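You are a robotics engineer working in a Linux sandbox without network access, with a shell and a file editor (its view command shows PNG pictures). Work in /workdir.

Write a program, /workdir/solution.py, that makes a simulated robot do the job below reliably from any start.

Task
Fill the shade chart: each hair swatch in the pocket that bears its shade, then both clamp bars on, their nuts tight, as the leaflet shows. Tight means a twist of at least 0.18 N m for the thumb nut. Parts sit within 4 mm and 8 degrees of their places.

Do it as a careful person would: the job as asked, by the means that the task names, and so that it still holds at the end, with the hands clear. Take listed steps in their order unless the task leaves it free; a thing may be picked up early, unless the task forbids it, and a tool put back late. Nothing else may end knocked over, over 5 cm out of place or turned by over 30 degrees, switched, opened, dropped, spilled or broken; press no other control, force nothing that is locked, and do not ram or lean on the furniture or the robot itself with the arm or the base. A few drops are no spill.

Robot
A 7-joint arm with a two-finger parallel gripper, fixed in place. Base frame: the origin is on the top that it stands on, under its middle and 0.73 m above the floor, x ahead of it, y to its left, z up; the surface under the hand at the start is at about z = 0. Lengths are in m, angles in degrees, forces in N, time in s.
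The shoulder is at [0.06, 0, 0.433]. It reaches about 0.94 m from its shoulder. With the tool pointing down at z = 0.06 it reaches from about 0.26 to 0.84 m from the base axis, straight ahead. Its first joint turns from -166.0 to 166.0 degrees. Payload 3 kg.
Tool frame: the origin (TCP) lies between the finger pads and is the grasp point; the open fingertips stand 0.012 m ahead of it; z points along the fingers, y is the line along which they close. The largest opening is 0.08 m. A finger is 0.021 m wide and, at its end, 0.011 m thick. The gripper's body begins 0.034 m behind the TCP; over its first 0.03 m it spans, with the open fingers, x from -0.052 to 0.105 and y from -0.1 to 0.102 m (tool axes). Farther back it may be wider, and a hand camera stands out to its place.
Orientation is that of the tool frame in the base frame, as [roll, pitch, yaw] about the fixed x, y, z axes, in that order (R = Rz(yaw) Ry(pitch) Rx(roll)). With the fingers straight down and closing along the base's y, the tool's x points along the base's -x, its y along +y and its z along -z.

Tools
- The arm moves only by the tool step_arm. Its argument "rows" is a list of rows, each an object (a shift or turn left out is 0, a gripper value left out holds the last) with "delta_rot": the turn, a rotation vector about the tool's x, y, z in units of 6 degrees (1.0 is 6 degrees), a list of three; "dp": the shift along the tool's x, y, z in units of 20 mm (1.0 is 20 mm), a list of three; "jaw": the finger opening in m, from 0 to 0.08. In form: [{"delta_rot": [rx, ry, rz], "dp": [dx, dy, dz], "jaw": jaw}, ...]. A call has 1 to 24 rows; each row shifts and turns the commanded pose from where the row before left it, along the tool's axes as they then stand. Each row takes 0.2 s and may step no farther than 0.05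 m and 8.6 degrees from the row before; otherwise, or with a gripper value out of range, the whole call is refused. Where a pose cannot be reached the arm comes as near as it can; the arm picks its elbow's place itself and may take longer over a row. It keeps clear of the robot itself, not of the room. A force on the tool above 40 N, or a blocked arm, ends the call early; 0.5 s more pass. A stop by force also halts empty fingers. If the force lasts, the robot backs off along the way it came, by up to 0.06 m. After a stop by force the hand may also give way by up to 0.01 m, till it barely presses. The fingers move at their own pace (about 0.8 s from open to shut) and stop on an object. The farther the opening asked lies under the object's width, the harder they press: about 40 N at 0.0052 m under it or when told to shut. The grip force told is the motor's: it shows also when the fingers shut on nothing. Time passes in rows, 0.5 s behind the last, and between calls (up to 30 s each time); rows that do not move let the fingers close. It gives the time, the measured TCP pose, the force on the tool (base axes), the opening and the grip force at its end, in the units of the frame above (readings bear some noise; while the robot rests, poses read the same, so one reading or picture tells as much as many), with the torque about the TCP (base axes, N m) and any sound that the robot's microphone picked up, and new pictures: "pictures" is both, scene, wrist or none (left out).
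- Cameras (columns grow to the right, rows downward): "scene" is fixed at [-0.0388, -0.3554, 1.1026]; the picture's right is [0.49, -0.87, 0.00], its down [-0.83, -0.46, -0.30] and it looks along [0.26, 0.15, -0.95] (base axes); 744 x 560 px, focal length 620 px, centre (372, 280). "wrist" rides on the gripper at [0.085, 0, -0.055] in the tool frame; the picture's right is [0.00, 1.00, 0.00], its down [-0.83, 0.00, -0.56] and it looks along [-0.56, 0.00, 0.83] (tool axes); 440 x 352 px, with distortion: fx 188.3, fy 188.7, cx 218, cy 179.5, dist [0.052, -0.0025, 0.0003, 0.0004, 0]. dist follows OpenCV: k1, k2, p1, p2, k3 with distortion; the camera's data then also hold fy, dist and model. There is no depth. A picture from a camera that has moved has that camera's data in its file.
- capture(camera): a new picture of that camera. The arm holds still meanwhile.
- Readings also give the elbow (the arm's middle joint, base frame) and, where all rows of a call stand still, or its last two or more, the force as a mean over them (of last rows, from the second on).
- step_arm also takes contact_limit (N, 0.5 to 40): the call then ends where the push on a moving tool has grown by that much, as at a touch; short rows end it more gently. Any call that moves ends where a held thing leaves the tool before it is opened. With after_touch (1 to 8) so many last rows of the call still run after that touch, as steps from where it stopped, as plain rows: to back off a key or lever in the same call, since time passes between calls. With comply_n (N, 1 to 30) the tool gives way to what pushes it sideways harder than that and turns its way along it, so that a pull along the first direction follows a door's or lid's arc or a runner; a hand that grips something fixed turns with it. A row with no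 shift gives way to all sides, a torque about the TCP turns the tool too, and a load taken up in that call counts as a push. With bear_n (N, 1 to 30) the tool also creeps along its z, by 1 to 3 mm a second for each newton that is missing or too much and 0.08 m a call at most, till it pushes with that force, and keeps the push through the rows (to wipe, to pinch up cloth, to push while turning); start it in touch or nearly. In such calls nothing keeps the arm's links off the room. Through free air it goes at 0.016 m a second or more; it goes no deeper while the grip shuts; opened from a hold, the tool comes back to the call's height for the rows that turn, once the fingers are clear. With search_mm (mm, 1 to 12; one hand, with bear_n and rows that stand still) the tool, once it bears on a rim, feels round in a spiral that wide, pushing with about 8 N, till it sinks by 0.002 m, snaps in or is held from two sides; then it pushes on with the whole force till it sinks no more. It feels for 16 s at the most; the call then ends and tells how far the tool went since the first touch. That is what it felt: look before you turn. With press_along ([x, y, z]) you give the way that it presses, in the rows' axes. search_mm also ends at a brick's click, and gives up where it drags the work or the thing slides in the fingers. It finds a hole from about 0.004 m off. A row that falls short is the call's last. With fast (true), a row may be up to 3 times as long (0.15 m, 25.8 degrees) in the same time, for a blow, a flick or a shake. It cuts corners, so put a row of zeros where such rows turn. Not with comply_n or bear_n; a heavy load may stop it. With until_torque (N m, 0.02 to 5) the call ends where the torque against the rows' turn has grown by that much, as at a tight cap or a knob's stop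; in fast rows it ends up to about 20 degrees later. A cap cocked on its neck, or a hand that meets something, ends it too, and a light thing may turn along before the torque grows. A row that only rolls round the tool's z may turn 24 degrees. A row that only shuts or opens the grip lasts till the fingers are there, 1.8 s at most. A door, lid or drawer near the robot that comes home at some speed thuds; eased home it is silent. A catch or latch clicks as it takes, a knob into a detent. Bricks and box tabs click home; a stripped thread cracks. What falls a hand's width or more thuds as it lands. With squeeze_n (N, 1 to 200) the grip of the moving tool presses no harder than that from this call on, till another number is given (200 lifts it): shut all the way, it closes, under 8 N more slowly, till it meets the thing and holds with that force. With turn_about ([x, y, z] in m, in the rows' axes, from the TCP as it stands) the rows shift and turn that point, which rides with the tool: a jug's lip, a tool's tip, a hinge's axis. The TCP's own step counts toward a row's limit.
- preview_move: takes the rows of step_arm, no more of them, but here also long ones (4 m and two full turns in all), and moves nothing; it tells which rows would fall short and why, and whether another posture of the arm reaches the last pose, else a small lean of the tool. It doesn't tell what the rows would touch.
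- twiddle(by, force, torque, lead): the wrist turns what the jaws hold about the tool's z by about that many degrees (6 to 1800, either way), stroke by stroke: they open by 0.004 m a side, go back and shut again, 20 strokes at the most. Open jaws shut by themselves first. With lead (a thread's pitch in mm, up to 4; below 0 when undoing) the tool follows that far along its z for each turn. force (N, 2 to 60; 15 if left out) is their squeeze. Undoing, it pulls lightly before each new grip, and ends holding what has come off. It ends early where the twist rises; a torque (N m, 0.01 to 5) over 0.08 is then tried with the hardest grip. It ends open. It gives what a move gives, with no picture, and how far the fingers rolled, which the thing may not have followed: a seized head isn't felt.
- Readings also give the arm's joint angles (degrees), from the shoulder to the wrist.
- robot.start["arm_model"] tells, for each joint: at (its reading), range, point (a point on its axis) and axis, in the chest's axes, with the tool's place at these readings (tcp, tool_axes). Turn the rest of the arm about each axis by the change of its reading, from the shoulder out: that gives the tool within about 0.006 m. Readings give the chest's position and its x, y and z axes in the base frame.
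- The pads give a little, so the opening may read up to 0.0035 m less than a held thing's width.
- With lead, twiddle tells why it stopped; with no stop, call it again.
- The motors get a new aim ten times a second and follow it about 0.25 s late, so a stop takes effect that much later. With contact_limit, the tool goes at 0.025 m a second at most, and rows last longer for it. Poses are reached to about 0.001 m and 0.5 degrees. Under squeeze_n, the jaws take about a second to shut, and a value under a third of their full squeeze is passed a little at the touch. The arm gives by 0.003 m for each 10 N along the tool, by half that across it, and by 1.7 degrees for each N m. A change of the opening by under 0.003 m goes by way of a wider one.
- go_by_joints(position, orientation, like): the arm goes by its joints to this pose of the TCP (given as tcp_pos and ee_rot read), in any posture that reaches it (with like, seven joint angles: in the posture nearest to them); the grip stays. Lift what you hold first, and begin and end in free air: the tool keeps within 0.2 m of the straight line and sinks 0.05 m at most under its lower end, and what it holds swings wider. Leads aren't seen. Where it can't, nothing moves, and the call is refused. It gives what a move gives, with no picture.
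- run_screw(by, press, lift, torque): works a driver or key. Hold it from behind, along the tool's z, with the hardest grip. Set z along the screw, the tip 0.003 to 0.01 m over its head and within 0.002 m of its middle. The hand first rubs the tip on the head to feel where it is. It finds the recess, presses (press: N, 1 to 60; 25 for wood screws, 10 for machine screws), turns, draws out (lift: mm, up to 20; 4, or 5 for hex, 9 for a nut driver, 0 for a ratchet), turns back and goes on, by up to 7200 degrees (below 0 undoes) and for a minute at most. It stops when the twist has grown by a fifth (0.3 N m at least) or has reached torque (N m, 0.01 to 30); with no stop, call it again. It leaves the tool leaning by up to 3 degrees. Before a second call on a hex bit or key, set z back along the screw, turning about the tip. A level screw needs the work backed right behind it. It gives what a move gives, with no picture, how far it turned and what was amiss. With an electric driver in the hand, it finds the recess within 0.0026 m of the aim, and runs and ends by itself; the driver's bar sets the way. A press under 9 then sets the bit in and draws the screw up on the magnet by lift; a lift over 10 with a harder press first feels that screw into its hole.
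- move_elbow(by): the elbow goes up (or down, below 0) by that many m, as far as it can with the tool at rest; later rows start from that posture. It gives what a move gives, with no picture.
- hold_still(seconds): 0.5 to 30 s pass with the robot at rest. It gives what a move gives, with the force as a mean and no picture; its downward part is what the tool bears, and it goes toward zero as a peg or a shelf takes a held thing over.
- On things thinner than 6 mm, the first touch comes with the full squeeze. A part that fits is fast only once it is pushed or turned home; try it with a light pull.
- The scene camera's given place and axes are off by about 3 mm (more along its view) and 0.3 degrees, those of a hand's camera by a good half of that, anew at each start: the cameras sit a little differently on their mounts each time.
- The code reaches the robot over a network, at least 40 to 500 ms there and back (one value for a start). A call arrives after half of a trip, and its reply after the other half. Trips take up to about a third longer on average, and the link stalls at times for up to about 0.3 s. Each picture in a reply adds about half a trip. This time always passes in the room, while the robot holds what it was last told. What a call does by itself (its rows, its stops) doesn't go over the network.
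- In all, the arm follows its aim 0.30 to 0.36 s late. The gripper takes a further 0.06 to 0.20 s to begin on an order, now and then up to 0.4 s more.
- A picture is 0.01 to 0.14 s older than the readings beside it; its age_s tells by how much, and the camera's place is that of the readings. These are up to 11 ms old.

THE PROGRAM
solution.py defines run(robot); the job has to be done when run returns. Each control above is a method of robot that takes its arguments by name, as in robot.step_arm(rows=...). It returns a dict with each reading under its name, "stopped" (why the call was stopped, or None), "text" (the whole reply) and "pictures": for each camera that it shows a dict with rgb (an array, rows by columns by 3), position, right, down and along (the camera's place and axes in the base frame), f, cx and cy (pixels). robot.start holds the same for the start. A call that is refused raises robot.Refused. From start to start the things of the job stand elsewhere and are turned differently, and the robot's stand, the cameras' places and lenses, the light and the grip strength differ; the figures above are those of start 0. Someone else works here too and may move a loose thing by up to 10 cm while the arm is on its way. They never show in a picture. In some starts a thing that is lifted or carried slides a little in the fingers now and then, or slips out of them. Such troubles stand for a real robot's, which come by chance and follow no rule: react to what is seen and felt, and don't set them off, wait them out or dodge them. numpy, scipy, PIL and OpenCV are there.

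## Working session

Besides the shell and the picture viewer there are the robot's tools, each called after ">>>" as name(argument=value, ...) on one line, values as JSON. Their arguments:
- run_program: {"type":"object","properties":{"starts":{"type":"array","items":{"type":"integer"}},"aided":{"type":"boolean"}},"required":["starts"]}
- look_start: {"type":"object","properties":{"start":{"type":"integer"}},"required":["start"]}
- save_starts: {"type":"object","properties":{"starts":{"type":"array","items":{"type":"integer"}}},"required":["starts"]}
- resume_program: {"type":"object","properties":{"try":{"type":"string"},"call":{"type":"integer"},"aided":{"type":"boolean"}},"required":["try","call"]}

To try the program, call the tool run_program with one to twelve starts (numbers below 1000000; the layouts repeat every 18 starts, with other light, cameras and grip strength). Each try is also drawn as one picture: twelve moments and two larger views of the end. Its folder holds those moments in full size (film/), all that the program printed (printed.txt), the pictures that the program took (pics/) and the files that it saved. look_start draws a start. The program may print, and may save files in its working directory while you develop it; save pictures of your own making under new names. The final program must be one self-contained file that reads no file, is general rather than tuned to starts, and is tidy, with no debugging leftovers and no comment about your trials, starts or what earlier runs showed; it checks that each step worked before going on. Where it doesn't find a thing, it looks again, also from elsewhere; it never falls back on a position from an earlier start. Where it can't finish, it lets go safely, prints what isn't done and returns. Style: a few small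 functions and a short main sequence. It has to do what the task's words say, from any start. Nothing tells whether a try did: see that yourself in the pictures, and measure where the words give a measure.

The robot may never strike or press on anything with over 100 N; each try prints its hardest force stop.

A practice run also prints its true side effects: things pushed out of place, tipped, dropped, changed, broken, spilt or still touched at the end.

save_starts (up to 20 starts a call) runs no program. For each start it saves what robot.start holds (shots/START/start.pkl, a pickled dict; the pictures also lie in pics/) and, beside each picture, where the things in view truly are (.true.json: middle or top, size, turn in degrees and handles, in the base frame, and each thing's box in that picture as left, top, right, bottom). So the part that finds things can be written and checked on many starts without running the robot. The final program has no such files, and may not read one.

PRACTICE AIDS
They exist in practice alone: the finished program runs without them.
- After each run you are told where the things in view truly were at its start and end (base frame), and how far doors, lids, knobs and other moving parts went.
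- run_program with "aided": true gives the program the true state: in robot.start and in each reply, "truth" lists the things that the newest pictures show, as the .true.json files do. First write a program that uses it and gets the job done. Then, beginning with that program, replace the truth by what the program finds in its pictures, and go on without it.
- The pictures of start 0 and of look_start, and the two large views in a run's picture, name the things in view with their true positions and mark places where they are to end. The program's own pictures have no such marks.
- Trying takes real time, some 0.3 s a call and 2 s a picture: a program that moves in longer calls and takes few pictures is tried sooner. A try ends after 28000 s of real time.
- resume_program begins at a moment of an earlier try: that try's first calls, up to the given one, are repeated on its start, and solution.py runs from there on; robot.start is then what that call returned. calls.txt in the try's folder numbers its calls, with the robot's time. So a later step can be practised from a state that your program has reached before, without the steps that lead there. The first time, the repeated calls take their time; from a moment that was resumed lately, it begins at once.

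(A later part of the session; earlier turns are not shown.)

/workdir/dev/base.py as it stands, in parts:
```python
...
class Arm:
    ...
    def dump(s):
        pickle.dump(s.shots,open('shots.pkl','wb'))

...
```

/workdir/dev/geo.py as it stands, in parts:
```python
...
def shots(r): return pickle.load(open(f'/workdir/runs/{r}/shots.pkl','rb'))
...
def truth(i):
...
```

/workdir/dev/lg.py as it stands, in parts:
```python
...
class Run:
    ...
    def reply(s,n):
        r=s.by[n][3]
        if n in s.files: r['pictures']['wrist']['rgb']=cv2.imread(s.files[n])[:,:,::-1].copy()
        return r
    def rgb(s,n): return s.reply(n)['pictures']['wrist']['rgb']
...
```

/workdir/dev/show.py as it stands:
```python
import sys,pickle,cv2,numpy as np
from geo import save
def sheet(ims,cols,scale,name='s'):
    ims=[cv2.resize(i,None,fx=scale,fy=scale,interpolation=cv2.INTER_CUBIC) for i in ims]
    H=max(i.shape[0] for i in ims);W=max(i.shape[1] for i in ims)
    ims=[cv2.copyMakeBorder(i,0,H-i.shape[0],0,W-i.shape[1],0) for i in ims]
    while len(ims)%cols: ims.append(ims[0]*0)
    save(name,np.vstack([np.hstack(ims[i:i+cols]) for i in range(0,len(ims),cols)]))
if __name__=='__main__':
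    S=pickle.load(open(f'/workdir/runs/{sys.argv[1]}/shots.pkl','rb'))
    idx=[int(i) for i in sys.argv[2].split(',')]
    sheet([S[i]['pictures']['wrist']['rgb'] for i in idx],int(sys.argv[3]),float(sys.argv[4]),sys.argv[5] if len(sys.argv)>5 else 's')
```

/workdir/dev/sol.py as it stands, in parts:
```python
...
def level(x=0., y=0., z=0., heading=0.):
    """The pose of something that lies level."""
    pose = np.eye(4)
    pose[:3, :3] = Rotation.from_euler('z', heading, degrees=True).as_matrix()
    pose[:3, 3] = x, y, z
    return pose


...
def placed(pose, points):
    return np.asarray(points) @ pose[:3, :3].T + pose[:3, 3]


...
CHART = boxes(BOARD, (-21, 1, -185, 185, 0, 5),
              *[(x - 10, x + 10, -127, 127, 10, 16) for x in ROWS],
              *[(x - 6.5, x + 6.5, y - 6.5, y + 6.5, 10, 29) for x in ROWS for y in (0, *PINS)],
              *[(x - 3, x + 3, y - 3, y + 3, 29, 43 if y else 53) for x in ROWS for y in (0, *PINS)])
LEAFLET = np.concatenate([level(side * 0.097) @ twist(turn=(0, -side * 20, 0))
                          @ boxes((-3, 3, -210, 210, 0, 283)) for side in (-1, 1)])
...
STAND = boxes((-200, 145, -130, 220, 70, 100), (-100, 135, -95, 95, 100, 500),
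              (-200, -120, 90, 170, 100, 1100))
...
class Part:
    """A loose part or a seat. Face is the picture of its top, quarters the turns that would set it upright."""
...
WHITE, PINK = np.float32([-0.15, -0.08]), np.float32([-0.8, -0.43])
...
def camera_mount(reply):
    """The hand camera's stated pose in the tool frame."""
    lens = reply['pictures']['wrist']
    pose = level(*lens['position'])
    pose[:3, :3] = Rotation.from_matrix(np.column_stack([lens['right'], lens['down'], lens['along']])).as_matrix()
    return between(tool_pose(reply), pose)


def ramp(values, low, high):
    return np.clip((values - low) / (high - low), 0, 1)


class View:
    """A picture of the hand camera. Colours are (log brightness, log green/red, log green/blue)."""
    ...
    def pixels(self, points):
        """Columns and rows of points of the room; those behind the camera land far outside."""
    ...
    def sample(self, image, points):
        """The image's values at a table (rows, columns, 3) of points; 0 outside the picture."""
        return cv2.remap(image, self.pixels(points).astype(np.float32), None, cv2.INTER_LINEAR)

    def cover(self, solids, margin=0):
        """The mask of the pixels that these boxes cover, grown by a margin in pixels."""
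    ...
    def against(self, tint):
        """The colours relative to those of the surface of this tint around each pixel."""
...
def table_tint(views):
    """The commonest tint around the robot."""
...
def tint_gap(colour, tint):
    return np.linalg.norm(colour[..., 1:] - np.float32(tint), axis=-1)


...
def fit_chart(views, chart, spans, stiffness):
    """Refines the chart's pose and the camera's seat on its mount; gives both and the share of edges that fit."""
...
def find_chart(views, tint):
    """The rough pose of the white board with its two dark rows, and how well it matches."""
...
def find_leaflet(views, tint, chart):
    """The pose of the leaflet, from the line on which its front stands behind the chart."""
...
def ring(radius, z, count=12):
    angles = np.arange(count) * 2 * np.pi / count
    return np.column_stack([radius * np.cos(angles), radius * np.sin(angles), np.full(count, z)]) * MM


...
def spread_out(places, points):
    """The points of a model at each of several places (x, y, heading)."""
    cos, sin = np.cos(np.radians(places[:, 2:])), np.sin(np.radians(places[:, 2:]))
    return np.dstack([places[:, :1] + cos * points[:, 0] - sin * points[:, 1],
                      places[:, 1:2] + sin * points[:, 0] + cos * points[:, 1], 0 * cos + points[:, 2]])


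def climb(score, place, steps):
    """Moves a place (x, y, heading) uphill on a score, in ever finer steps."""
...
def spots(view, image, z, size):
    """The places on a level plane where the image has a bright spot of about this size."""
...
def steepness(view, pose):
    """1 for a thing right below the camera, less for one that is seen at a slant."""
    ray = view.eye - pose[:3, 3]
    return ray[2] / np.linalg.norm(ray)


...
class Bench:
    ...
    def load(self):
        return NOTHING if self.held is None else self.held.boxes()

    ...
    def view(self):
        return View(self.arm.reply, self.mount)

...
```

```bash
cd /workdir/runs; for s in 0 8 16; do echo "#### $s"; grep -v -E ' go | turned | step ' 017_start$s/log.txt | cut -c1-170; done
```

```text
#### 0
[  25   49.8] chart [308.02 -93.23] -10.4099 0.935 6
[  25   49.8] ===== far bar
[  27   63.3] seen bar [350.28 107.32] -3.2 0.9873 ('clamp bar', array([0.3, 0.3]), np.float64(-0.2))
[  27   63.3] grip 12 10.0 0.09 0.028
[  32   72.7] gripped 0.015
[  32   72.7] slide 1.4 ('clamp bar', array([0.6, 0.2]), np.float64(-0.2))
[  34   78.6] carried 0.015 0.0571 0.2866
[  34   78.6] SETBACK far bar it has shifted between the fingers
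[  40   94.2] seen bar [ 279.44 -309.63] -10.4 0.9941 ('clamp bar', array([0.4, 0.4]), np.float64(-0.4))
[  40   94.2] grip 8 10.0 0.06 0.028
[  46  104.4] gripped 0.0152
[  46  104.4] slide 0.8 ('clamp bar', array([-0.8, -0.5]), np.float64(-0.4))
[  48  110.2] carried 0.0152 -0.3419 0.3674
[  48  110.2] SETBACK far bar it has shifted between the fingers
[  55  129.7] seen bar [305.51 247.58] 75.1 0.9323 ('clamp bar', array([-0.3, -0.6]), np.float64(0.1))
[  55  129.7] grip 0 10.0 0.0 0.028
[  61  140.0] gripped 0.0151
[  61  140.0] slide -1.2 ('clamp bar', array([-0.8,  0.1]), np.float64(-0.1))
[  64  149.2] carried 0.0151 0.5956 0.5956
[  67  155.5] lowered [ 0.17  1.05 -0.4 ] [-3.1, 0.7, 18.1]
[  70  160.6] sits 0.4118 0.5795
[  70  160.6] ===== near bar
[  72  165.5] seen bar [ 100.1  -398.14] -54.0 0.9985 ('clamp bar', array([ 0.2, -0. ]), np.float64(0.0))
[  72  165.5] grip 11 40.0 0.06 0.028
[  78  176.3] gripped 0.0152
[  78  176.3] slide -0.7 ('clamp bar', array([0.2, 0.4]), np.float64(-0.1))
[  81  184.1] carried 0.0152 0.7594 0.8258
[  84  190.5] lowered [-0.07 -0.48 -0.7 ] [-0.3, 0.0, 5.6]
[  87  195.1] sits 0.4968 0.5232
[  87  195.1] ===== far nut
[  91  205.4] SETBACK far nut it does not lie where it was seen
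[ 108  248.2] seen nut [504.34 169.92] -0.0 0.6106 ('thumb nut', array([-0.4,  4.3]), np.float64(96.0))
[ 108  248.2] grip 0 20.0 0.0 0.04
[ 114  259.1] gripped 0.0241
[ 114  259.1] slide -3.3 ('thumb nut', array([ 1.3, -0.5]), np.float64(156.0))
[ 116  265.4] carried 0.0241 0.604 0.6936
[ 119  270.4] lowered [ 0.1  -0.76 11.3 ] [0.8, 0.3, 1.8]
[ 120  275.2] felt [-1.25  0.52  5.7 ] stopped in row 4: it sank and bears again, or is held from t
[ 121  277.0] range 0 71.0792 -108.9208
[ 148  410.2] stopped 64.9 [ 0.04 -0.68  0.1 ] [-0.2, -0.8, 0.0] [-0.02, -0.04, -0.08] 0.025 10.7 stopped in row 4: the torque grew by the
[ 150  413.5] shut 71.2 [ 0.04 -0.68  0.  ] [-0.5, 1.2, 2.3] [-0.12, -0.04, 0.0] 0.0246 39.8 
[ 151  416.8] tight 62.3 [ 0.04 -0.58  0.  ] [0.6, 1.7, -0.3] [-0.13, -0.06, -0.03] 0.0248 39.7 stopped in row 6: the torque grew by the
[ 153  420.4] shut 71.4 [ 0.54  0.12 -0.3 ] [3.1, -1.4, -0.2] [-0.05, 0.09, 0.1] 0.0252 39.5 
[ 154  425.2] tight 51.9 [-0.16 -0.48 -0.1 ] [-0.5, 1.5, -1.2] [-0.07, 0.08, -0.17] 0.0244 39.8 stopped in row 12: the torque grew by th
[ 156  429.0] shut 71.7 [ 0.64  0.32 -0.3 ] [0.7, 0.6, -0.6] [-0.14, 0.04, 0.12] 0.0258 40.0 
[ 157  434.1] tight 45.7 [ 0.64  0.32 -0.5 ] [1.0, 1.0, 2.5] [-0.17, -0.08, -0.39] 0.0242 40.1 stopped in row 16: the torque grew by th
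[ 160  440.6] sits 0.002 0.6946
[ 160  440.6] ===== near nut
[ 161  440.6] PREVIEW would fall short: row 13, 14, 15, 16 (row 13: joint 1, 2 at its end (1 is at the shoulder); short by 0.016 m and 1.0 degrees; another posture of the
[ 162  440.6] PREVIEW would fall short: row 14, 15, 16, 17 (row 14: joint 1, 2 at its end (1 is at the shoulder); short by 0.014 m and 1.0 degrees; another posture of the
[ 163  440.6] PREVIEW would fall short: row 15, 16, 17, 18 (row 15: joint 1, 2 at its end (1 is at the shoulder); short by 0.013 m and 1.0 degrees; another posture of the
[ 164  440.6] PREVIEW would fall short: row 10, 11, 12, 13, 14, 15, 16, 18 (row 10: joint 1, 2 at its end (1 is at the shoulder); short by 0.017 m and 2.0 degrees; anothe
[ 165  440.6] PREVIEW would fall short: row 6, 7, 8, 9, 10, 11, 12 (row 6: joint 1, 2 at its end (1 is at the shoulder); short by 0.035 m and 3.0 degrees; another posture
[ 166  440.6] PREVIEW would fall short: row 13, 14, 15, 16, 17, 18, 19, 20 (row 13: joint 1 at its end (1 is at the shoulder); short by 0.019 m and 2.0 degrees; another p
[ 167  440.6] PREVIEW would fall short: row 15, 16, 17, 18 (row 15: joint 1, 2 at its end (1 is at the shoulder); short by 0.018 m and 7.0 degrees; another posture of the
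[ 168  440.6] PREVIEW would fall short: row 7, 8, 9, 10, 11, 12 (row 7: joint 1, 2 at its end (1 is at the shoulder); short by 0.055 m and 4.0 degrees; another posture of
[ 168  440.6] SETBACK near nut there is no room to get there
[ 169  440.6] PREVIEW would fall short: row 12, 13, 14 (row 12: joint 1 at its end (1 is at the shoulder); short by 0.019 m and 3.0 degrees; another posture of the arm re
[ 184  485.5] seen nut [ 352.27 -462.42] -0.0 0.7575 ('thumb nut', array([-2.7,  0.2]), np.float64(70.0))
[ 184  485.5] grip 0 20.0 0.0 0.04
[ 190  495.2] gripped 0.0251
[ 190  495.2] slide 0.8 ('thumb nut', array([-1.4,  0. ]), np.float64(12.9))
[ 192  501.0] carried 0.0251 0.7836 0.7865
[ 195  506.4] lowered [-0.84  0.36  5.7 ] [-3.6, -2.3, -0.1]
[ 196  508.6] range 20 56.9051 -68.0949
[ 237  664.7] stopped 56.4 [ 0.01 -0.35  0.03] [0.7, -0.4, -0.2] [0.06, 0.0, -0.01] 0.0253 11.7 stopped in row 3: the torque grew by the
[ 239  668.1] shut 57.3 [ 0.21 -0.45 -0.17] [-0.6, -0.1, 2.2] [-0.14, 0.07, 0.24] 0.0246 40.3 
[ 240  669.8] tight 54.0 [ 0.21 -0.45 -0.17] [-0.5, -0.5, -0.5] [-0.01, 0.0, -0.08] 0.0246 39.8 stopped in row 3: the torque grew by the
[ 242  673.2] shut 57.2 [ 0.21 -0.35 -0.27] [2.4, -1.3, 1.1] [-0.17, 0.16, 0.15] 0.0242 39.8 
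[ 243  675.8] tight 50.6 [ 0.21 -0.35 -0.27] [0.0, 0.8, -0.6] [0.21, 0.13, -0.02] 0.0242 39.8 stopped in row 5: the torque grew by the
[ 245  679.1] shut 57.0 [ 0.21 -0.35 -0.37] [2.5, -0.9, 1.9] [-0.03, 0.14, -0.04] 0.0247 40.8 
[ 246  681.2] tight 49.9 [ 0.41 -0.15 -0.37] [0.6, 0.1, 1.0] [-0.34, -0.12, -0.14] 0.0242 39.8 stopped in row 5: the torque grew by the
[ 249  686.6] sits 0.0798 0.4108
[ 261  709.1] END real 756.4332 cpu 46.8966
#### 8
[  25   50.1] chart [308.3  -22.57] -10.4393 0.9317 6
[  25   50.1] ===== far bar
[  27   63.5] seen bar [ 279.71 -238.78] -10.3 0.9461 ('clamp bar', array([-0.3,  0.2]), np.float64(-0.3))
[  27   63.5] grip 12 10.0 0.09 0.028
[  33   74.3] gripped 0.0152
[  33   74.3] slide -1.2 ('clamp bar', array([ 0.7, -0.8]), np.float64(0.5))
[  35   80.5] carried 0.0152 0.0826 0.3083
[  35   80.5] SETBACK far bar it has shifted between the fingers
[  41   96.8] seen bar [358.19 190.16] -10.15 0.886 ('clamp bar', array([0.2, 0.2]), np.float64(-0.2))
[  41   96.8] grip 0 10.0 0.0 0.028
[  47  106.9] gripped 0.0155
[  47  106.9] slide -0.0 ('clamp bar', array([ 0.2, -0.2]), np.float64(-0.5))
[  49  112.7] carried 0.0155 0.823 0.823
[  52  119.1] lowered [ 0.65 -0.4  -0.5 ] [-1.3, 0.3, 5.5]
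[  55  123.8] sits -0.2529 0.3986
[  55  123.8] ===== near bar
[  57  128.4] seen bar [363.39 333.1 ] -12.05 0.9981 ('clamp bar', array([0.4, 0.2]), np.float64(-0.1))
[  57  128.4] grip 7 40.0 0.03 0.028
[  64  144.2] gripped 0.0153
[  64  144.2] slide -2.1 ('clamp bar', array([ 0.1, -0.1]), np.float64(179.7))
[  66  149.8] carried 0.0153 0.8154 0.8154
[  69  156.6] lowered [ 0.44  0.48 -0.6 ] [-0.2, -0.1, 0.9]
[  72  161.1] sits -0.3755 0.4233
[  72  161.1] ===== far nut
[  74  167.8] seen nut [550.98 239.38] -0.0 0.8294 ('thumb nut', array([-1.3,  1.1]), np.float64(87.0))
[  74  167.8] grip 0 20.0 0.0 0.04
[  80  177.9] gripped 0.0261
[  80  177.9] slide -2.4 ('thumb nut', array([ 1.4, -0.9]), np.float64(131.9))
[  83  187.8] carried 0.0261 0.5975 0.5975
[  86  192.6] lowered [ 1.19  0.75 11.6 ] [-0.3, 0.3, 1.4]
[  87  197.2] felt [-1.31 -0.02  6.  ] stopped in row 4: it sank and bears again, or is held from t
[  88  199.2] range 0 83.8942 -96.1058
[ 117  335.9] stopped 61.3 [-0.43 -0.82 -0.3 ] [-0.3, 0.2, 0.5] [0.03, 0.08, -0.14] 0.0246 10.3 stopped in row 5: the torque grew by the
[ 119  339.4] shut 83.7 [ 0.07  0.48 -0.1 ] [2.2, -0.7, 8.3] [-0.01, 0.23, 0.05] 0.0262 36.9 
[ 120  343.4] tight 64.5 [ 0.37  0.68 -0.1 ] [0.4, -0.1, 2.2] [0.03, -0.14, -0.29] 0.0262 37.3 stopped in row 11: the torque grew by th
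[ 122  347.2] shut 84.8 [-0.13 -0.72 -0.1 ] [-3.6, -0.7, 8.9] [0.13, 0.34, 0.34] 0.0247 36.5 
[ 123  350.6] tight 75.0 [-0.23 -0.62 -0.1 ] [0.1, -1.6, 0.1] [-0.04, -0.16, -0.17] 0.0247 37.3 stopped in row 7: the torque grew by the
[ 125  353.9] shut 84.2 [0.07 0.48 0.6 ] [-1.7, 1.3, 0.3] [-0.12, 0.19, -0.15] 0.0243 37.0 
[ 126  355.6] tight 80.4 [0.07 0.58 0.6 ] [-0.7, 0.7, 1.9] [-0.05, 0.33, -0.2] 0.0242 37.5 stopped in row 4: the torque grew by the
[ 129  361.9] sits 0.1929 0.4493
[ 129  361.9] ===== near nut
[ 131  367.9] seen nut [ 485.26 -349.36] -0.0 0.8539 ('thumb nut', array([0.8, 1.7]), np.float64(111.0))
[ 131  367.9] grip 0 20.0 0.0 0.04
[ 137  381.1] gripped 0.0255
[ 137  381.1] slide -3.8 ('thumb nut', array([-1.2, -1.6]), np.float64(52.7))
[ 140  390.9] carried 0.0253 0.7158 0.7158
[ 143  395.9] lowered [ 1.98  0.82 12.7 ] [0.1, 0.1, 2.4]
[ 144  406.7] felt [-1.31 -0.09  5.9 ] stopped in row 4: it sank and bears again, or is held from t
[ 145  408.3] range 30 76.2012 -78.7988
[ 178  556.3] stopped -78.4 [-0.07  0.96  0.46] [1.5, 0.9, 0.2] [0.02, -0.02, -0.03] 0.0256 11.1 stopped in row 21: the torque grew by th
[ 180  563.3] shut 76.0 [0.13 0.16 0.46] [-2.3, 0.4, 0.8] [-0.07, 0.11, -0.22] 0.0251 36.9 
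[ 181  565.9] tight 64.0 [-0.07 -0.24  0.36] [-0.3, 0.6, 1.6] [0.15, -0.07, -0.28] 0.0242 36.7 stopped in row 8: the torque grew by the
[ 183  569.7] shut 77.0 [0.13 0.16 0.36] [0.1, 0.8, 0.1] [-0.05, 0.19, -0.14] 0.0255 36.8 
[ 184  573.9] tight 56.1 [0.23 0.16 0.36] [1.5, 0.1, 0.1] [-0.02, 0.02, -0.37] 0.0242 36.4 stopped in row 13: the torque grew by th
[ 186  577.7] shut 76.6 [-0.27 -1.04 -0.34] [-2.5, -0.8, 1.1] [-0.01, -0.25, 0.12] 0.0256 36.5 
[ 187  581.6] tight 55.4 [ 0.03  0.16 -0.04] [0.9, 1.2, 2.5] [-0.08, -0.02, -0.35] 0.0242 36.9 stopped in row 12: the torque grew by th
[ 190  587.4] sits 0.278 0.5597
[ 202  609.7] END real 575.5067 cpu 28.3554
#### 16
[  25   42.1] chart [283.78 152.01] 34.643 0.9249 6
[  25   42.1] ===== far bar
[  27   54.9] seen bar [168.59 337.53] 34.85 0.9326 ('clamp bar', array([-0.6, -0.1]), np.float64(-0.1))
[  27   54.9] grip 0 10.0 0.0 0.028
[  33   63.4] gripped 0.0155
[  33   63.4] slide -0.5 ('clamp bar', array([0.2, 0.3]), np.float64(0.0))
[  35   68.6] carried 0.0155 0.7707 0.8444
[  38   74.3] lowered [ 0.72 -0.8   0.3 ] [0.3, 0.0, -1.2]
[  41   77.9] sits 0.411 0.5925
[  41   77.9] ===== near bar
[  43   81.9] seen bar [416.75 -21.12] 34.5 0.9899 ('clamp bar', array([-0.3,  0. ]), np.float64(-0.5))
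[  43   81.9] grip 13 20.0 0.09 0.028
[  49   90.7] gripped 0.0149
[  49   90.7] slide -0.0 ('clamp bar', array([-0.3,  0.6]), np.float64(-0.5))
[  51   93.5] SETBACK near bar the arm did not get there: stopped in row 8: the held thing left the tool; the commanded pose is now the measured one
[  65  121.9] seen bar [418.94 -18.84] 34.0 0.9449 ('clamp bar', array([0. , 0.2]), np.float64(-0.0))
[  65  121.9] grip 13 20.0 0.09 0.028
[  71  130.9] gripped 0.0147
[  71  130.9] slide -0.9 ('clamp bar', array([ 0.8, -0.1]), np.float64(0.1))
[  73  137.2] carried 0.0147 0.7981 0.7988
[  76  142.7] lowered [ 0.69 -0.83 -0.  ] [0.1, -0.3, 2.1]
[  79  146.4] sits 0.6046 0.7012
[  79  146.4] ===== far nut
[  84  157.2] SETBACK far nut it does not lie where it was seen
[ 101  193.8] SETBACK far nut it does not lie where it was seen
[ 118  230.5] SETBACK far nut it does not lie where it was seen
[ 133  264.2] seen nut [214.95 484.48] -0.0 0.6868 ('thumb nut', array([ 2.4, -0.7]), np.float64(76.0))
[ 133  264.2] grip 0 20.0 0.0 0.04
[ 139  272.9] gripped 0.0259
[ 139  272.9] slide 1.9 ('thumb nut', array([1.1, 0. ]), np.float64(-178.9))
[ 141  278.8] carried 0.0259 -0.0165 0.5296
[ 144  283.2] lowered [-0.88  0.15  5.6 ] [-0.4, 0.6, 0.9]
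[ 145  284.8] range 0 124.2625 -55.7375
[ 171  406.1] stopped -54.3 [ 0.33  0.14 -1.1 ] [-1.3, -0.4, 0.6] [-0.02, -0.02, -0.11] 0.0262 11.2 stopped in row 24: the torque grew by th
[ 173  413.5] shut 124.2 [0.23 0.24 0.4 ] [1.7, -0.6, 2.5] [0.0, 0.03, 0.02] 0.0254 44.5 
[ 174  417.4] tight 110.8 [0.13 0.24 0.4 ] [-2.1, 1.2, 1.5] [-0.06, 0.38, -0.09] 0.0254 44.2 stopped in row 8: the torque grew by the
[ 176  420.5] shut 124.7 [0.13 0.34 0.  ] [0.1, 1.0, 2.4] [-0.17, 0.32, 0.05] 0.0251 44.0 
[ 177  422.8] tight 118.5 [0.13 0.34 0.  ] [-2.0, 0.4, 1.6] [-0.13, 0.36, -0.03] 0.0251 44.1 stopped in row 5: the torque grew by the
[ 179  425.7] shut 124.8 [ 0.23  0.04 -0.2 ] [4.2, 0.9, -0.5] [0.09, -0.29, 0.09] 0.0246 44.1 
[ 180  429.1] tight 114.9 [ 0.13  0.14 -0.1 ] [-0.2, -0.2, 0.5] [-0.04, -0.09, -0.05] 0.0246 44.4 stopped in row 6: the torque grew by the
[ 183  434.6] sits 0.2342 0.6899
[ 183  434.6] ===== near nut
[ 185  439.7] seen nut [589.21 -19.64] -0.0 0.8342 ('thumb nut', array([-1.5,  2. ]), np.float64(18.0))
[ 185  439.7] grip 0 20.0 0.0 0.04
[ 191  447.9] gripped 0.0239
[ 191  447.9] slide -1.2 ('thumb nut', array([-1.3, -0.3]), np.float64(19.2))
[ 194  456.2] carried 0.0239 0.8341 0.8341
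[ 197  460.5] lowered [ 1.21 -0.41 11.7 ] [-0.1, 0.9, 0.7]
[ 198  465.5] felt [-1.06  0.18  5.8 ] stopped in row 4: it sank and bears again, or is held from t
[ 199  467.0] range 10 44.0793 -30.9207
[ 260  646.3] stopped -6.8 [0.01 0.33 0.56] [0.1, 1.6, 0.7] [-0.01, -0.03, -0.1] 0.0246 11.6 stopped in row 9: the torque grew by the
[ 262  650.2] shut 44.2 [-0.19  0.03  0.06] [-0.1, -1.2, 4.0] [-0.08, -0.01, -0.04] 0.0243 44.7 
[ 263  653.9] tight 30.5 [-0.09  0.13  0.06] [-2.8, 5.4, -0.6] [-0.22, -0.26, 0.04] 0.0242 44.1 stopped in row 8: the torque grew by the
[ 265  657.9] shut 44.3 [-0.09  0.13 -0.24] [-5.0, 5.3, 1.2] [0.14, 0.24, 0.04] 0.0256 43.7 
[ 266  663.0] tight 20.8 [-0.59 -0.17 -0.04] [-1.0, 5.4, -0.4] [0.31, 0.07, -0.14] 0.024 44.0 stopped in row 15: the torque grew by th
[ 268  666.7] shut 44.7 [-0.59 -0.67 -0.14] [0.1, -1.4, 2.0] [0.18, 0.27, -0.14] 0.0259 43.3 
[ 269  672.7] tight 8.1 [ 0.41  0.33 -0.24] [-1.9, -1.8, -0.7] [0.21, 0.09, -0.24] 0.0241 43.9 stopped in row 21: the torque grew by th
[ 272  676.4] sits 0.0444 0.2759
[ 284  695.6] END real 742.4522 cpu 53.5904
```

```bash
cd /workdir/dev; python lg.py 017_start0 list; python lg.py 017_start16 list; python - <<'E'
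from lg import *
A=Run('017_start0');B=Run('017_start16')
sheet([A.rgb(n) for n in (89,91,108)]+[B.rgb(n) for n in (82,84,133)],3,1.3,'s1')
E
```

```text
[3, 5, 7, 9, 11, 13, 15, 17, 19, 21, 23, 25, 27, 32, 34, 40, 46, 48, 55, 61, 64, 70, 72, 78, 81, 87, 89, 91, 93, 95, 97, 99, 101, 103, 106, 108, 114, 116, 160, 171, 173, 175, 177, 179, 181, 184, 190, 192, 249, 251, 253, 255, 257, 259, 261]
[3, 5, 7, 9, 11, 13, 15, 17, 19, 21, 23, 25, 27, 33, 35, 41, 43, 49, 51, 53, 55, 57, 59, 61, 63, 65, 71, 73, 79, 82, 84, 86, 88, 90, 92, 94, 96, 99, 101, 103, 105, 107, 109, 111, 113, 116, 118, 120, 122, 124, 126, 128, 130, 133, 139, 141, 183, 185, 191, 194, 272, 274, 276, 278, 280, 282, 284]
```

View /workdir/dev/s1.png

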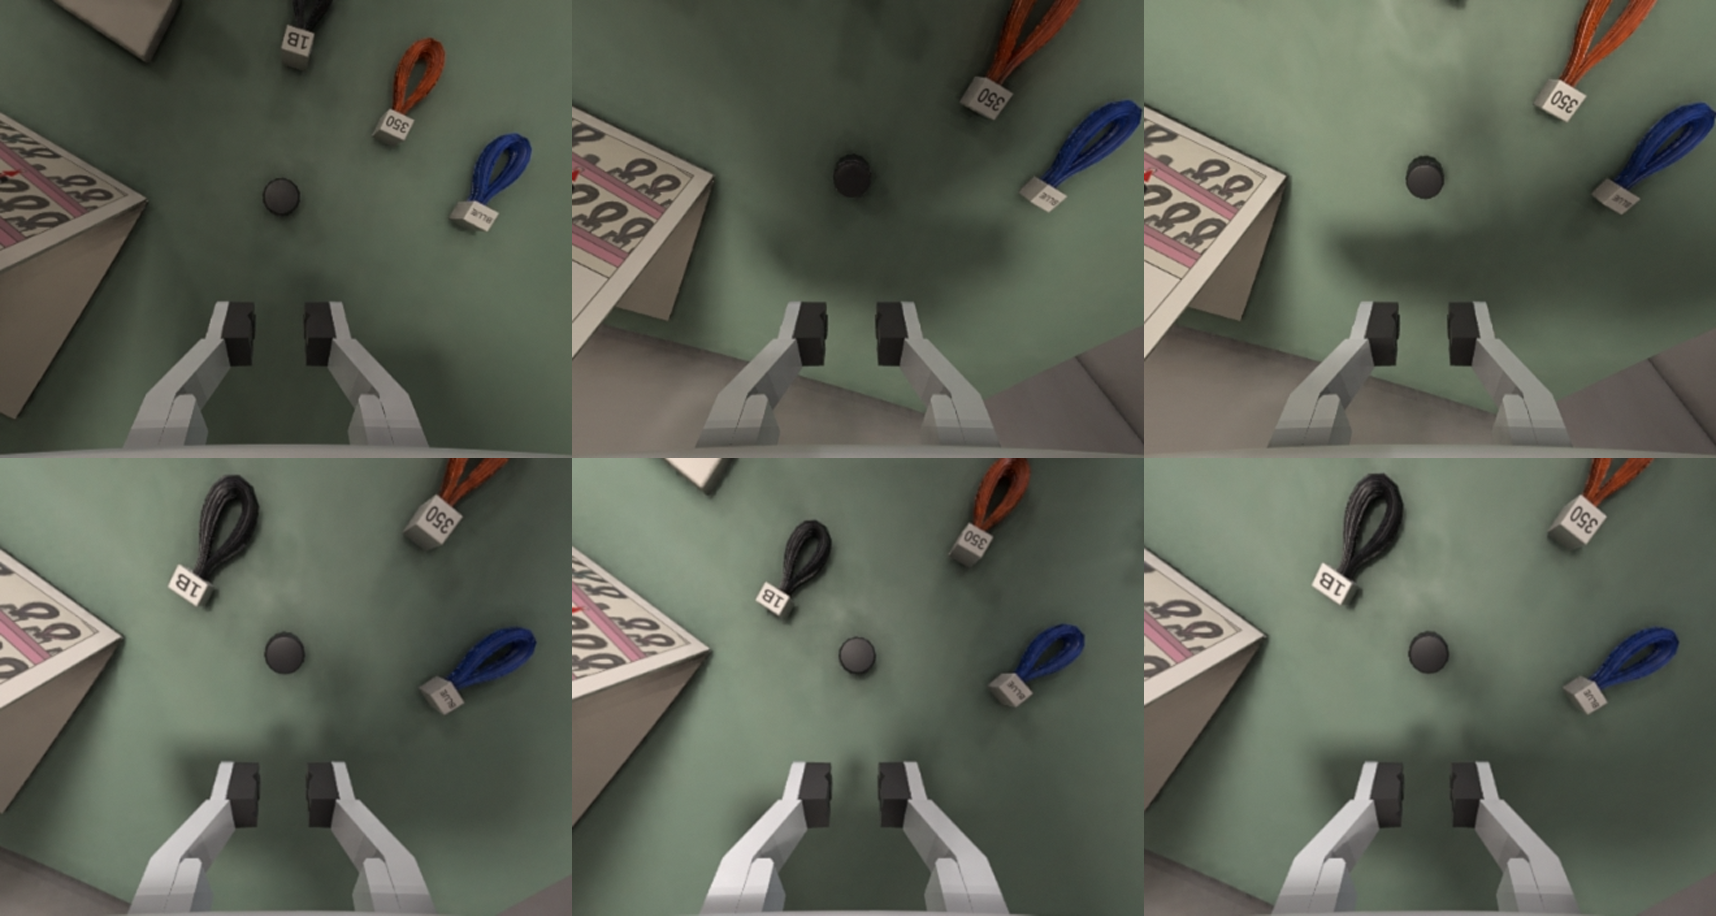

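```bash
cd /workdir/dev; ls ../runs/007_start0 ../runs/009_start0 ../runs/015_start0 ../runs/016_start1; cat t6.py | head -40; python - <<'E'
from lg import *
R=Run('017_start16');print(R.by[82][3]['truth'][:3]); print(R.bench.keys())
E
```

```text
../runs/007_start0:
calls.txt
film
film.png
pics
printed.txt
shots.pkl
solution.py

../runs/009_start0:
calls.txt
film
film.png
pics
printed.txt
shots.pkl
solution.py

../runs/015_start0:
calls.txt
film
film.png
log.pkl
log.txt
pics
printed.txt
solution.py

../runs/016_start1:
calls.txt
film
film.png
log.pkl
log.txt
pics
printed.txt
solution.py
from sol import *
from lg import Run
import re
def pairs(name):
    R=Run('/workdir/runs/'+name);L=open(R.dir+'/log.txt').read().split('\n');out=[];g=None;seat=None;d=None
    for l in L:
        m=re.match(r'\[\s*(\d+)\s+[\d.]+\] (\S+) ?(.*)',l)
        if not m: continue
        n,w,rest=int(m[1]),m[2],m[3]
        if w=='=====': seat=rest
        if w=='gripped': g=n
        if w=='slide': d=rest
        if w=='carried': out.append((seat,g,n,d))
    return R,out
def scan(v,img,pose,ins,outs,reach=.004):
    sh=np.arange(-reach,reach,.0001);pl=np.column_stack([pose[:2,3]+sh[:,None]*pose[:2,0],np.full(len(sh),heading_of(pose))])
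    st=gaussian_filter1d((v.sample(img,spread_out(pl,ins))-v.sample(img,spread_out(pl,outs))).mean(1),3)
    return round(sh[st.argmax()]*1e3,1),round(float(st.max()),2)
if __name__=='__main__':
  for name in ('015_start1','015_start8','015_start16'):
    R,P=pairs(name);m=R.bench['mount']
    for seat,g,c,d in P:
        if 'swatch' not in seat: continue
        v=View(R.reply(g),m);lean=polar(v.tool)[4];tx={20:12.3,25:11.6,30:11,10:13.3,38:9.6}[min((20,25,30,10,38),key=lambda x:abs(x-lean))]
        ly=level(*v.tool[:2,3],0,heading_of(v.tool))@level(-tx*MM);b=v.colour[...,0].copy();ys=np.linspace(-6,6,25);y2=[-8,-7.5,-7,-6.5,-6,6,6.5,7,7.5,8]
        r=R.by[g][3]
        print(name[4:],seat[7:],round(lean),'z%.1f'%(v.tool[2,3]*1e3),d.split()[0],'far',scan(v,b,ly,lattice([6.4],ys,[18]),lattice([7.6],ys,[18])),'bot',scan(v,b,ly,lattice([-6.4],y2,[2]),lattice([-7.6],y2,[2])),'F',np.round(np.array(r['mean force'])@ly[:3,:3],1))
[{'name': 'black hair swatch', 'centre': [0.237, 0.416, 0.009], 'size': [0.028, 0.07, 0.018], 'yaw': -49.0, 'tilt': 0, 'foot_top_z': [0.0, 0.018]}, {'name': 'brown hair swatch', 'centre': [0.453, -0.076, 0.009], 'size': [0.028, 0.07, 0.018], 'yaw': -87.0, 'tilt': 0, 'foot_top_z': [0.0, 0.018]}, {'name': 'gold hair swatch', 'centre': [-0.081, 0.296, 0.009], 'size': [0.028, 0.07, 0.018], 'yaw': -60.0, 'tilt': 0, 'foot_top_z': [0.0, 0.018]}]
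dict_keys(['mount', 'tint', 'chart', 'board', 'leaflet', 'loose', 'empty', 'filled'])
```

```bash
cd /workdir/dev; cat t5.py | head -40; cat v6.py | head -40; python - <<'E'
import pickle
S=pickle.load(open('/workdir/runs/007_start0/shots.pkl','rb'));print(type(S),len(S),S[1].keys())
E
```

```text
from sol import *
from lg import Run
from show import sheet
import geo
ims=[]
S=geo.shots('005_start0')
for r in (Run('012_start1').reply(35),Run('012_start0').reply(55),Run('012_start1').reply(49),Run('013').reply(35),S[19],S[10]):
    im=r['pictures']['wrist']['rgb'][190:300,165:265];ims.append((np.clip(im/np.percentile(im,90),0,1)*255).astype(np.uint8));print(im[70:76,48:52].mean(1).round().tolist())
sheet(ims,3,4.5,'s1')
from sol import *
import geo,time,pickle,sys
np.set_printoptions(precision=2,suppress=True,linewidth=200)
NAMES='black brown gold cream grey orange red pink purple blue teal green'.split()
A=[];B=[]
for i in (0,2,3,8,9,12,15,16,17):
    S=geo.shots(f'009_start{i}');V=[View(s,np.eye(4)) for s in S];T=geo.truth(i)
    tint=table_tint(V[:6]);sc,chart=find_chart(V[:6],tint)
    chart,m,q=fit_chart(V[:6],chart,(.006,.004,.002),1.)
    for v in V: v.mount=m
    chart,m,q=fit_chart(V,chart,(.004,.003,.002,.0015),.3)
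    for v in V: v.mount=m
    per=[]
    for v in V[6:]:
        c,_,_=fit_chart([v],chart,(.0015,),1e3);v.mount=m;per.append(between(chart,c)[:2,3]*1e3)
    print(i,chart[:2,3]*1e3,round(heading_of(chart),2),m[:3,3]*1e3,turn_of(m),round(q,2),np.array(per).ravel().round(1))
    sh=pocket_shades(V,chart,tint)
    lf=find_leaflet(V[:6],tint,chart)
    V=V[:6]
    cols=[v.against(tint) for v in V]
    us=[v.free*(1-v.cover(np.concatenate([chart@CHART,lf@LEAFLET,STAND]),1)) for v in V]
    bars=find_bars(V,[pinkness(c)*u for c,u in zip(cols,us)],(.3,0),.4)
    sw=[];nu=[]
    for v,c,u in zip(V,cols,us):
        u=u*(1-v.cover(np.concatenate([b.boxes() for b in bars])))
        w=whiteness(c)
        sw+=find_swatches(v,c,off_table(c)*(1-w)*u,w*u)
        nu+=find_nuts(v,darkness(c)*u)
    sw=distinct(sw);nu=[p for p in distinct([Part('swatch',s.pose,9) for s in sw]+nu) if p.kind=='nut']
    used=[];row=np.full((12,3),np.nan)
    for k,t in T.items():
        if k=='leaflet': continue
        P=level(*t['centre'][:2],0,t['yaw']+(90 if 'swatch' in k else 0))@level(.028 if 'swatch' in k else 0)
        L=sw if 'swatch' in k else bars if 'bar' in k else nu
        p=min(L,key=lambda p:apart(p.pose,P));e=between(P,p.pose)
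        if apart(p.pose,P)>.02: print('   MISSING',k,P[:2,3]);continue
        used.append(p)
        if 'swatch' in k: row[NAMES.index(k.split()[0])]=p.colour
        if apart(p.pose,P)>.005 or p.score<.45 or ('nut' not in k and abs(heading_of(e))>5): print('   ',k,e[:2,3]*1e3,round(heading_of(e)),round(p.score,2))
    for p in sw+bars+nu:
<class 'list'> 5 dict_keys(['stopped', 'text', 'clock', 'tcp_pos', 'ee_rot', 'wrist_force', 'ft_torque', 'finger_gap', 'gripper_force', 'joint angles', 'elbow', "joints allow a turn about the tool's z of", 'chest position', 'chest axes', 'truth', 'pictures'])
```

```bash
cd /workdir/dev; cat > t15.py <<'E'
from sol import *
from lg import Run
import geo,glob,pickle
from show import sheet
D=[]
for d in sorted(glob.glob('/workdir/runs/01[567]_*')):
    R=Run(d);b=R.bench
    for n in R.files:
        r=R.by[n][3];T=r.get('truth') or []
        nuts=[t for t in T if 'nut' in t['name'] and t['centre'][2]<.012]
        if not nuts or r['tcp_pos'][2]<.07: continue
        D.append((d[14:],n,View(R.reply(n),b['mount']),b['tint'],nuts,T,np.concatenate([b['board'],b['leaflet'],STAND])))
for i in (0,2,3,8,9,12,15,16,17):
    S=geo.shots(f'009_start{i}');V=[View(s,camera_mount(S[0])) for s in S];T=geo.truth(i)
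    tint=table_tint(V[:6]);sc,chart=find_chart(V[:6],tint);chart,m,q=fit_chart(V[:6],chart,(.006,.004,.002),1.)
    for v in V: v.mount=m
    lf=find_leaflet(V[:6],tint,chart)
    TT=[dict(t,name=k) for k,t in T.items()]
    for n,v in enumerate(V[:6]): D.append((f'009_{i}',n,v,tint,[t for t in TT if 'nut' in t['name']],TT,np.concatenate([chart@CHART,lf@LEAFLET,STAND])))
keep=[]
for name,n,v,tint,nuts,T,fixed in D:
    ok=[t for t in nuts if v.sample(v.free*(1-v.cover(fixed,1)),placed(level(*t['centre'][:2]),ring(17,9))[None]).min()>.99 and steepness(v,level(*t['centre'][:2]))>.6]
    if ok or n<14: keep.append((name,n,{k:(x if k!='pictures' else x) for k,x in dict(tcp_pos=v.tool[:3,3],ee_rot=Rotation.from_matrix(v.tool[:3,:3]).as_euler('xyz',degrees=True),finger_gap=0.03,pictures={'wrist':v.lens}).items()},v.mount,v.free>0,tint,ok,T,fixed))
print(len(D),len(keep));pickle.dump(keep,open('nuts.pkl','wb'))
E
python t15.py; ls -la nuts.pkl; cat > t16.py <<'E'
from sol import *
import pickle
from show import sheet
D=pickle.load(open('nuts.pkl','rb'));rows=[];ims=[]
for name,n,r,m,free,tint,nuts,T,fixed in D:
    if not nuts: continue
    v=View(r,m);v.free=free.astype(np.float32);c=v.against(tint)
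    for t in nuts:
        P=level(*t['centre'][:2]);x=v.sample(c,placed(P,np.concatenate([ring(3,18),ring(7,18)]))[None])[0]
        rows.append([v.eye[2],steepness(v,P),*np.median(x,0)])
        if v.eye[2]<.25:
            u,w=v.pixels(placed(P,[0,0,.009])).astype(int)
            if 25<u<415 and 25<w<325: ims.append(np.clip(v.rgb[w-25:w+25,u-25:u+25]*1.6,0,255).astype(np.uint8))
rows=np.array(rows);print(len(rows));print(np.percentile(rows,[0,1,5,25,50,75,95,99,100],axis=0))
sheet(ims[::max(1,len(ims)//32)][:32],8,4,'s1')
E
python t16.py
```

```text
206 129
-rw-r--r-- 1 agent agent 80560445 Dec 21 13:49 nuts.pkl
113
[[ 0.1   0.63 -1.01 -0.79 -0.15]
 [ 0.17  0.66 -1.   -0.2  -0.15]
 [ 0.17  0.72 -0.96 -0.18 -0.14]
 [ 0.39  0.78 -0.89 -0.17 -0.13]
 [ 0.39  0.86 -0.84 -0.16 -0.12]
 [ 0.4   0.9  -0.71 -0.15 -0.11]
 [ 0.4   0.99 -0.19 -0.14 -0.1 ]
 [ 0.4   1.   -0.02 -0.14 -0.08]
 [ 0.4   1.    0.47  0.    0.  ]]
```

View /workdir/dev/s1.png

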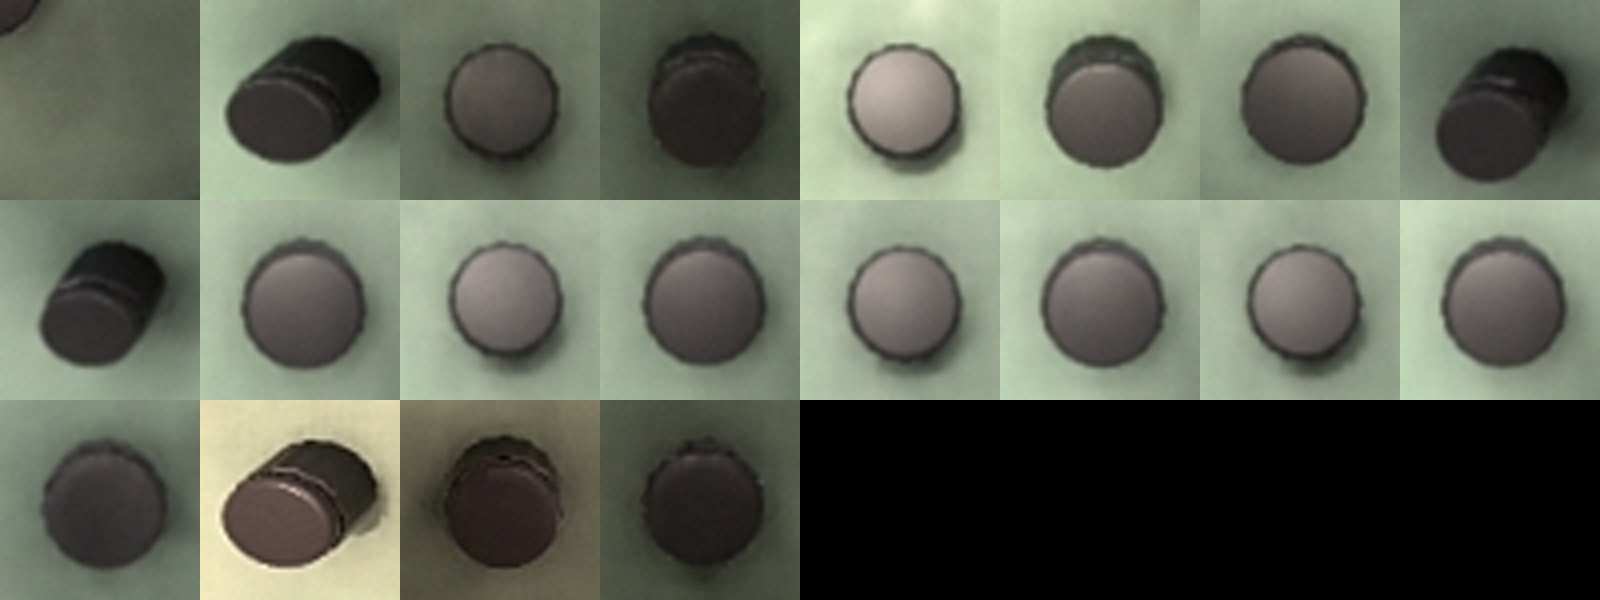

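```bash
cd /workdir/dev; cat > t17.py <<'E'
from sol import *
import pickle,sol
D=pickle.load(open('nuts.pkl','rb'))
def dark2(colour):
    return ramp(colour[..., 0], 0.35, 0.0) * ramp(tint_gap(colour, WHITE), 0.25, 0.12) * ramp(tint_gap(colour, 0), 0.06, 0.14)
def dark3(colour):
    return ramp(colour[..., 0], 0.3, -0.1) * ramp(tint_gap(colour, WHITE), 0.3, 0.15) * ramp(tint_gap(colour, 0), 0.05, 0.15)
def find2(view, dark):
    inside = np.concatenate([ring(5, 18), ring(10, 18), ring(11, 9)])
    def score(places):
        return (view.sample(dark, spread_out(places, inside)).mean(1)
                - view.sample(dark, spread_out(places, around)).mean(1))
    found = []
    for x, y in spots(view, dark, 0.012, 0.024):
        toward = view.eye[:2] - (x, y)
        around = ring(15.5, 0, 24)
        around[:, 2] = np.where(around[:, :2] @ toward > 0, 0, 0.016)
        best, (x, y, _) = climb(score, np.array([x, y, 0]), (0.0015, 0.0015, 0))
        pose = level(x, y)
        if best > 0.6 and view.sample(view.free, placed(pose, around)[None]).min() > 0.99:
            found.append(Part('nut', pose, best * steepness(view, pose)))
    return found
res={k:dict(miss=[],fp=[],err=[],close=[]) for k in 'abc'}
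for name,n,r,m,free,tint,nuts,T,fixed in D:
    v=View(r,m);v.free=free.astype(np.float32);c=v.against(tint);mask=v.free*(1-v.cover(fixed,1))
    for k,(f,d) in zip('abc',((find_nuts,darkness),(find2,dark2),(find2,dark3))):
        F=[p for p in f(v,d(c)*mask) if p.score>.42];R=res[k]
        for t in nuts:
            e=min([np.linalg.norm(p.pose[:2,3]-t['centre'][:2]) for p in F],default=1)
            if e>.012: R['miss'].append((name,n,round(steepness(v,level(*t['centre'][:2])),2)))
            else: R['close' if v.eye[2]<.3 else 'err'].append(e*1e3)
        for p in F:
            t=min(T,key=lambda t:np.linalg.norm(p.pose[:2,3]-t['centre'][:2]));e=np.linalg.norm(p.pose[:2,3]-t['centre'][:2])
            if 'nut' not in t['name'] or e>.012: R['fp'].append((name,n,t['name'][:6],round(e*1e3),round(float(p.score),2)))
for k,R in res.items(): print(k,'miss',R['miss'],'\n fp',len(R['fp']),R['fp'][:40],'\n',np.percentile(R['err'],[50,90,100]),np.percentile(R['close'],[50,90,100]))
E
python t17.py | sed 's/np.float64//g'
```

```text
a miss [('016_start1', 8, (0.98)), ('016_start1', 10, (0.85)), ('016_start1', 14, (0.93)), ('017_start0', 89, (1.0)), ('017_start0', 91, (0.94)), ('017_start0', 106, (1.0)), ('017_start16', 82, (0.98)), ('017_start16', 84, (1.0)), ('017_start16', 99, (0.99)), ('017_start16', 101, (1.0)), ('017_start16', 116, (0.99)), ('017_start16', 118, (1.0)), ('017_start3', 15, (0.63)), ('009_8', 1, (0.9))] 
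 fp 55 [('016_start1', 2, 'clamp ', 66, 0.6), ('016_start1', 6, 'pink h', 77, 0.66), ('016_start1', 6, 'clamp ', 57, 0.52), ('016_start1', 10, 'teal h', 173, 0.57), ('016_start1', 12, 'pink h', 297, 0.6), ('017_start0', 95, 'black ', 10, 0.61), ('017_start0', 97, 'black ', 20, 0.72), ('017_start0', 99, 'brown ', 20, 0.6), ('017_start0', 175, 'black ', 19, 0.6), ('017_start0', 175, 'brown ', 21, 0.55), ('017_start16', 9, 'black ', 17, 0.59), ('017_start16', 9, 'brown ', 18, 0.65), ('017_start16', 11, 'black ', 20, 0.63), ('017_start16', 55, 'black ', 19, 0.66), ('017_start16', 55, 'brown ', 19, 0.58), ('017_start16', 57, 'black ', 18, 0.67), ('017_start16', 57, 'brown ', 18, 0.7), ('017_start16', 59, 'brown ', 23, 0.67), ('017_start16', 88, 'black ', 19, 0.67), ('017_start16', 88, 'brown ', 19, 0.6), ('017_start16', 90, 'black ', 17, 0.66), ('017_start16', 90, 'brown ', 18, 0.67), ('017_start16', 105, 'black ', 16, 0.69), ('017_start16', 105, 'brown ', 21, 0.6), ('017_start16', 107, 'black ', 20, 0.66), ('017_start16', 107, 'brown ', 18, 0.65), ('017_start16', 109, 'brown ', 22, 0.66), ('017_start16', 122, 'black ', 19, 0.65), ('017_start16', 122, 'brown ', 21, 0.56), ('017_start16', 124, 'black ', 17, 0.66), ('017_start16', 124, 'brown ', 19, 0.69), ('017_start3', 9, 'brown ', 12, 0.54), ('017_start3', 9, 'black ', 21, 0.69), ('017_start3', 11, 'black ', 18, 0.66), ('017_start3', 15, 'black ', 18, 0.58), ('017_start8', 7, 'brown ', 13, 0.63), ('017_start8', 7, 'black ', 14, 0.6), ('017_start8', 9, 'brown ', 14, 0.51), ('009_0', 3, 'black ', 21, 0.63), ('009_2', 1, 'grey h', 15, 0.57)] 
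 [2.18 4.28 5.69] [2.17 4.21 4.62]
b miss [('016_start1', 8, (0.98)), ('016_start1', 10, (0.85)), ('016_start1', 14, (0.93))] 
 fp 49 [('016_start1', 2, 'red ha', 363, 0.51), ('016_start1', 4, 'clamp ', 214, 0.45), ('016_start1', 4, 'clamp ', 185, 0.5), ('016_start1', 6, 'clamp ', 210, 0.5), ('016_start1', 6, 'grey h', 179, 0.46), ('016_start1', 8, 'orange', 57, 0.53), ('016_start1', 8, 'thumb ', 17, 0.64), ('016_start1', 10, 'thumb ', 36, 0.6), ('017_start0', 11, 'grey h', 18, 0.56), ('017_start0', 97, 'black ', 18, 0.6), ('017_start0', 184, 'grey h', 17, 0.5), ('017_start16', 9, 'black ', 11, 0.45), ('017_start16', 9, 'grey h', 19, 0.58), ('017_start16', 57, 'black ', 17, 0.52), ('017_start16', 57, 'grey h', 18, 0.57), ('017_start16', 84, 'black ', 15, 0.56), ('017_start16', 90, 'black ', 16, 0.5), ('017_start16', 90, 'grey h', 18, 0.58), ('017_start16', 92, 'grey h', 21, 0.61), ('017_start16', 99, 'black ', 20, 0.59), ('017_start16', 101, 'black ', 18, 0.56), ('017_start16', 107, 'black ', 17, 0.49), ('017_start16', 107, 'grey h', 18, 0.56), ('017_start16', 109, 'grey h', 23, 0.63), ('017_start16', 116, 'black ', 20, 0.58), ('017_start16', 118, 'black ', 15, 0.57), ('017_start16', 124, 'grey h', 19, 0.58), ('017_start16', 126, 'grey h', 21, 0.63), ('017_start16', 133, 'black ', 20, 0.58), ('017_start16', 185, 'grey h', 18, 0.52), ('017_start3', 11, 'grey h', 17, 0.55), ('017_start3', 11, 'black ', 18, 0.55), ('017_start3', 15, 'black ', 22, 0.48), ('017_start8', 7, 'black ', 6, 0.49), ('009_0', 4, 'grey h', 22, 0.57), ('009_2', 0, 'grey h', 20, 0.54), ('009_2', 1, 'grey h', 19, 0.65), ('009_2', 1, 'black ', 20, 0.54), ('009_3', 4, 'grey h', 18, 0.55), ('009_3', 4, 'black ', 18, 0.53)] 
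 [3.23 4.95 7.78] [0.52 1.51 2.1 ]
c miss [('016_start1', 8, (0.98)), ('016_start1', 10, (0.85)), ('016_start1', 14, (0.93))] 
 fp 42 [('016_start1', 2, 'red ha', 363, 0.5), ('016_start1', 6, 'clamp ', 210, 0.48), ('016_start1', 6, 'grey h', 179, 0.44), ('016_start1', 8, 'orange', 58, 0.53), ('016_start1', 8, 'thumb ', 17, 0.62), ('016_start1', 10, 'thumb ', 37, 0.58), ('017_start0', 11, 'grey h', 18, 0.54), ('017_start16', 9, 'black ', 10, 0.46), ('017_start16', 9, 'grey h', 19, 0.56), ('017_start16', 57, 'black ', 17, 0.52), ('017_start16', 57, 'grey h', 4, 0.49), ('017_start16', 84, 'black ', 16, 0.54), ('017_start16', 90, 'black ', 16, 0.49), ('017_start16', 90, 'grey h', 18, 0.57), ('017_start16', 92, 'grey h', 21, 0.59), ('017_start16', 99, 'black ', 20, 0.58), ('017_start16', 101, 'black ', 16, 0.55), ('017_start16', 107, 'black ', 18, 0.48), ('017_start16', 107, 'grey h', 18, 0.55), ('017_start16', 109, 'grey h', 22, 0.59), ('017_start16', 116, 'black ', 20, 0.57), ('017_start16', 118, 'black ', 16, 0.56), ('017_start16', 124, 'grey h', 5, 0.49), ('017_start16', 126, 'grey h', 21, 0.6), ('017_start16', 185, 'grey h', 18, 0.51), ('017_start3', 11, 'grey h', 19, 0.53), ('017_start3', 11, 'black ', 19, 0.54), ('017_start3', 15, 'black ', 22, 0.49), ('017_start8', 7, 'black ', 6, 0.5), ('009_0', 4, 'grey h', 22, 0.55), ('009_2', 1, 'grey h', 19, 0.64), ('009_2', 1, 'black ', 20, 0.54), ('009_3', 4, 'grey h', 19, 0.52), ('009_3', 4, 'black ', 12, 0.46), ('009_8', 2, 'black ', 7, 0.48), ('009_9', 2, 'grey h', 15, 0.52), ('009_9', 2, 'black ', 11, 0.52), ('009_12', 1, 'grey h', 18, 0.56), ('009_15', 4, 'grey h', 22, 0.54), ('009_15', 4, 'black ', 18, 0.55)] 
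 [3.17 4.69 7.76] [0.49 1.52 2.16]
```

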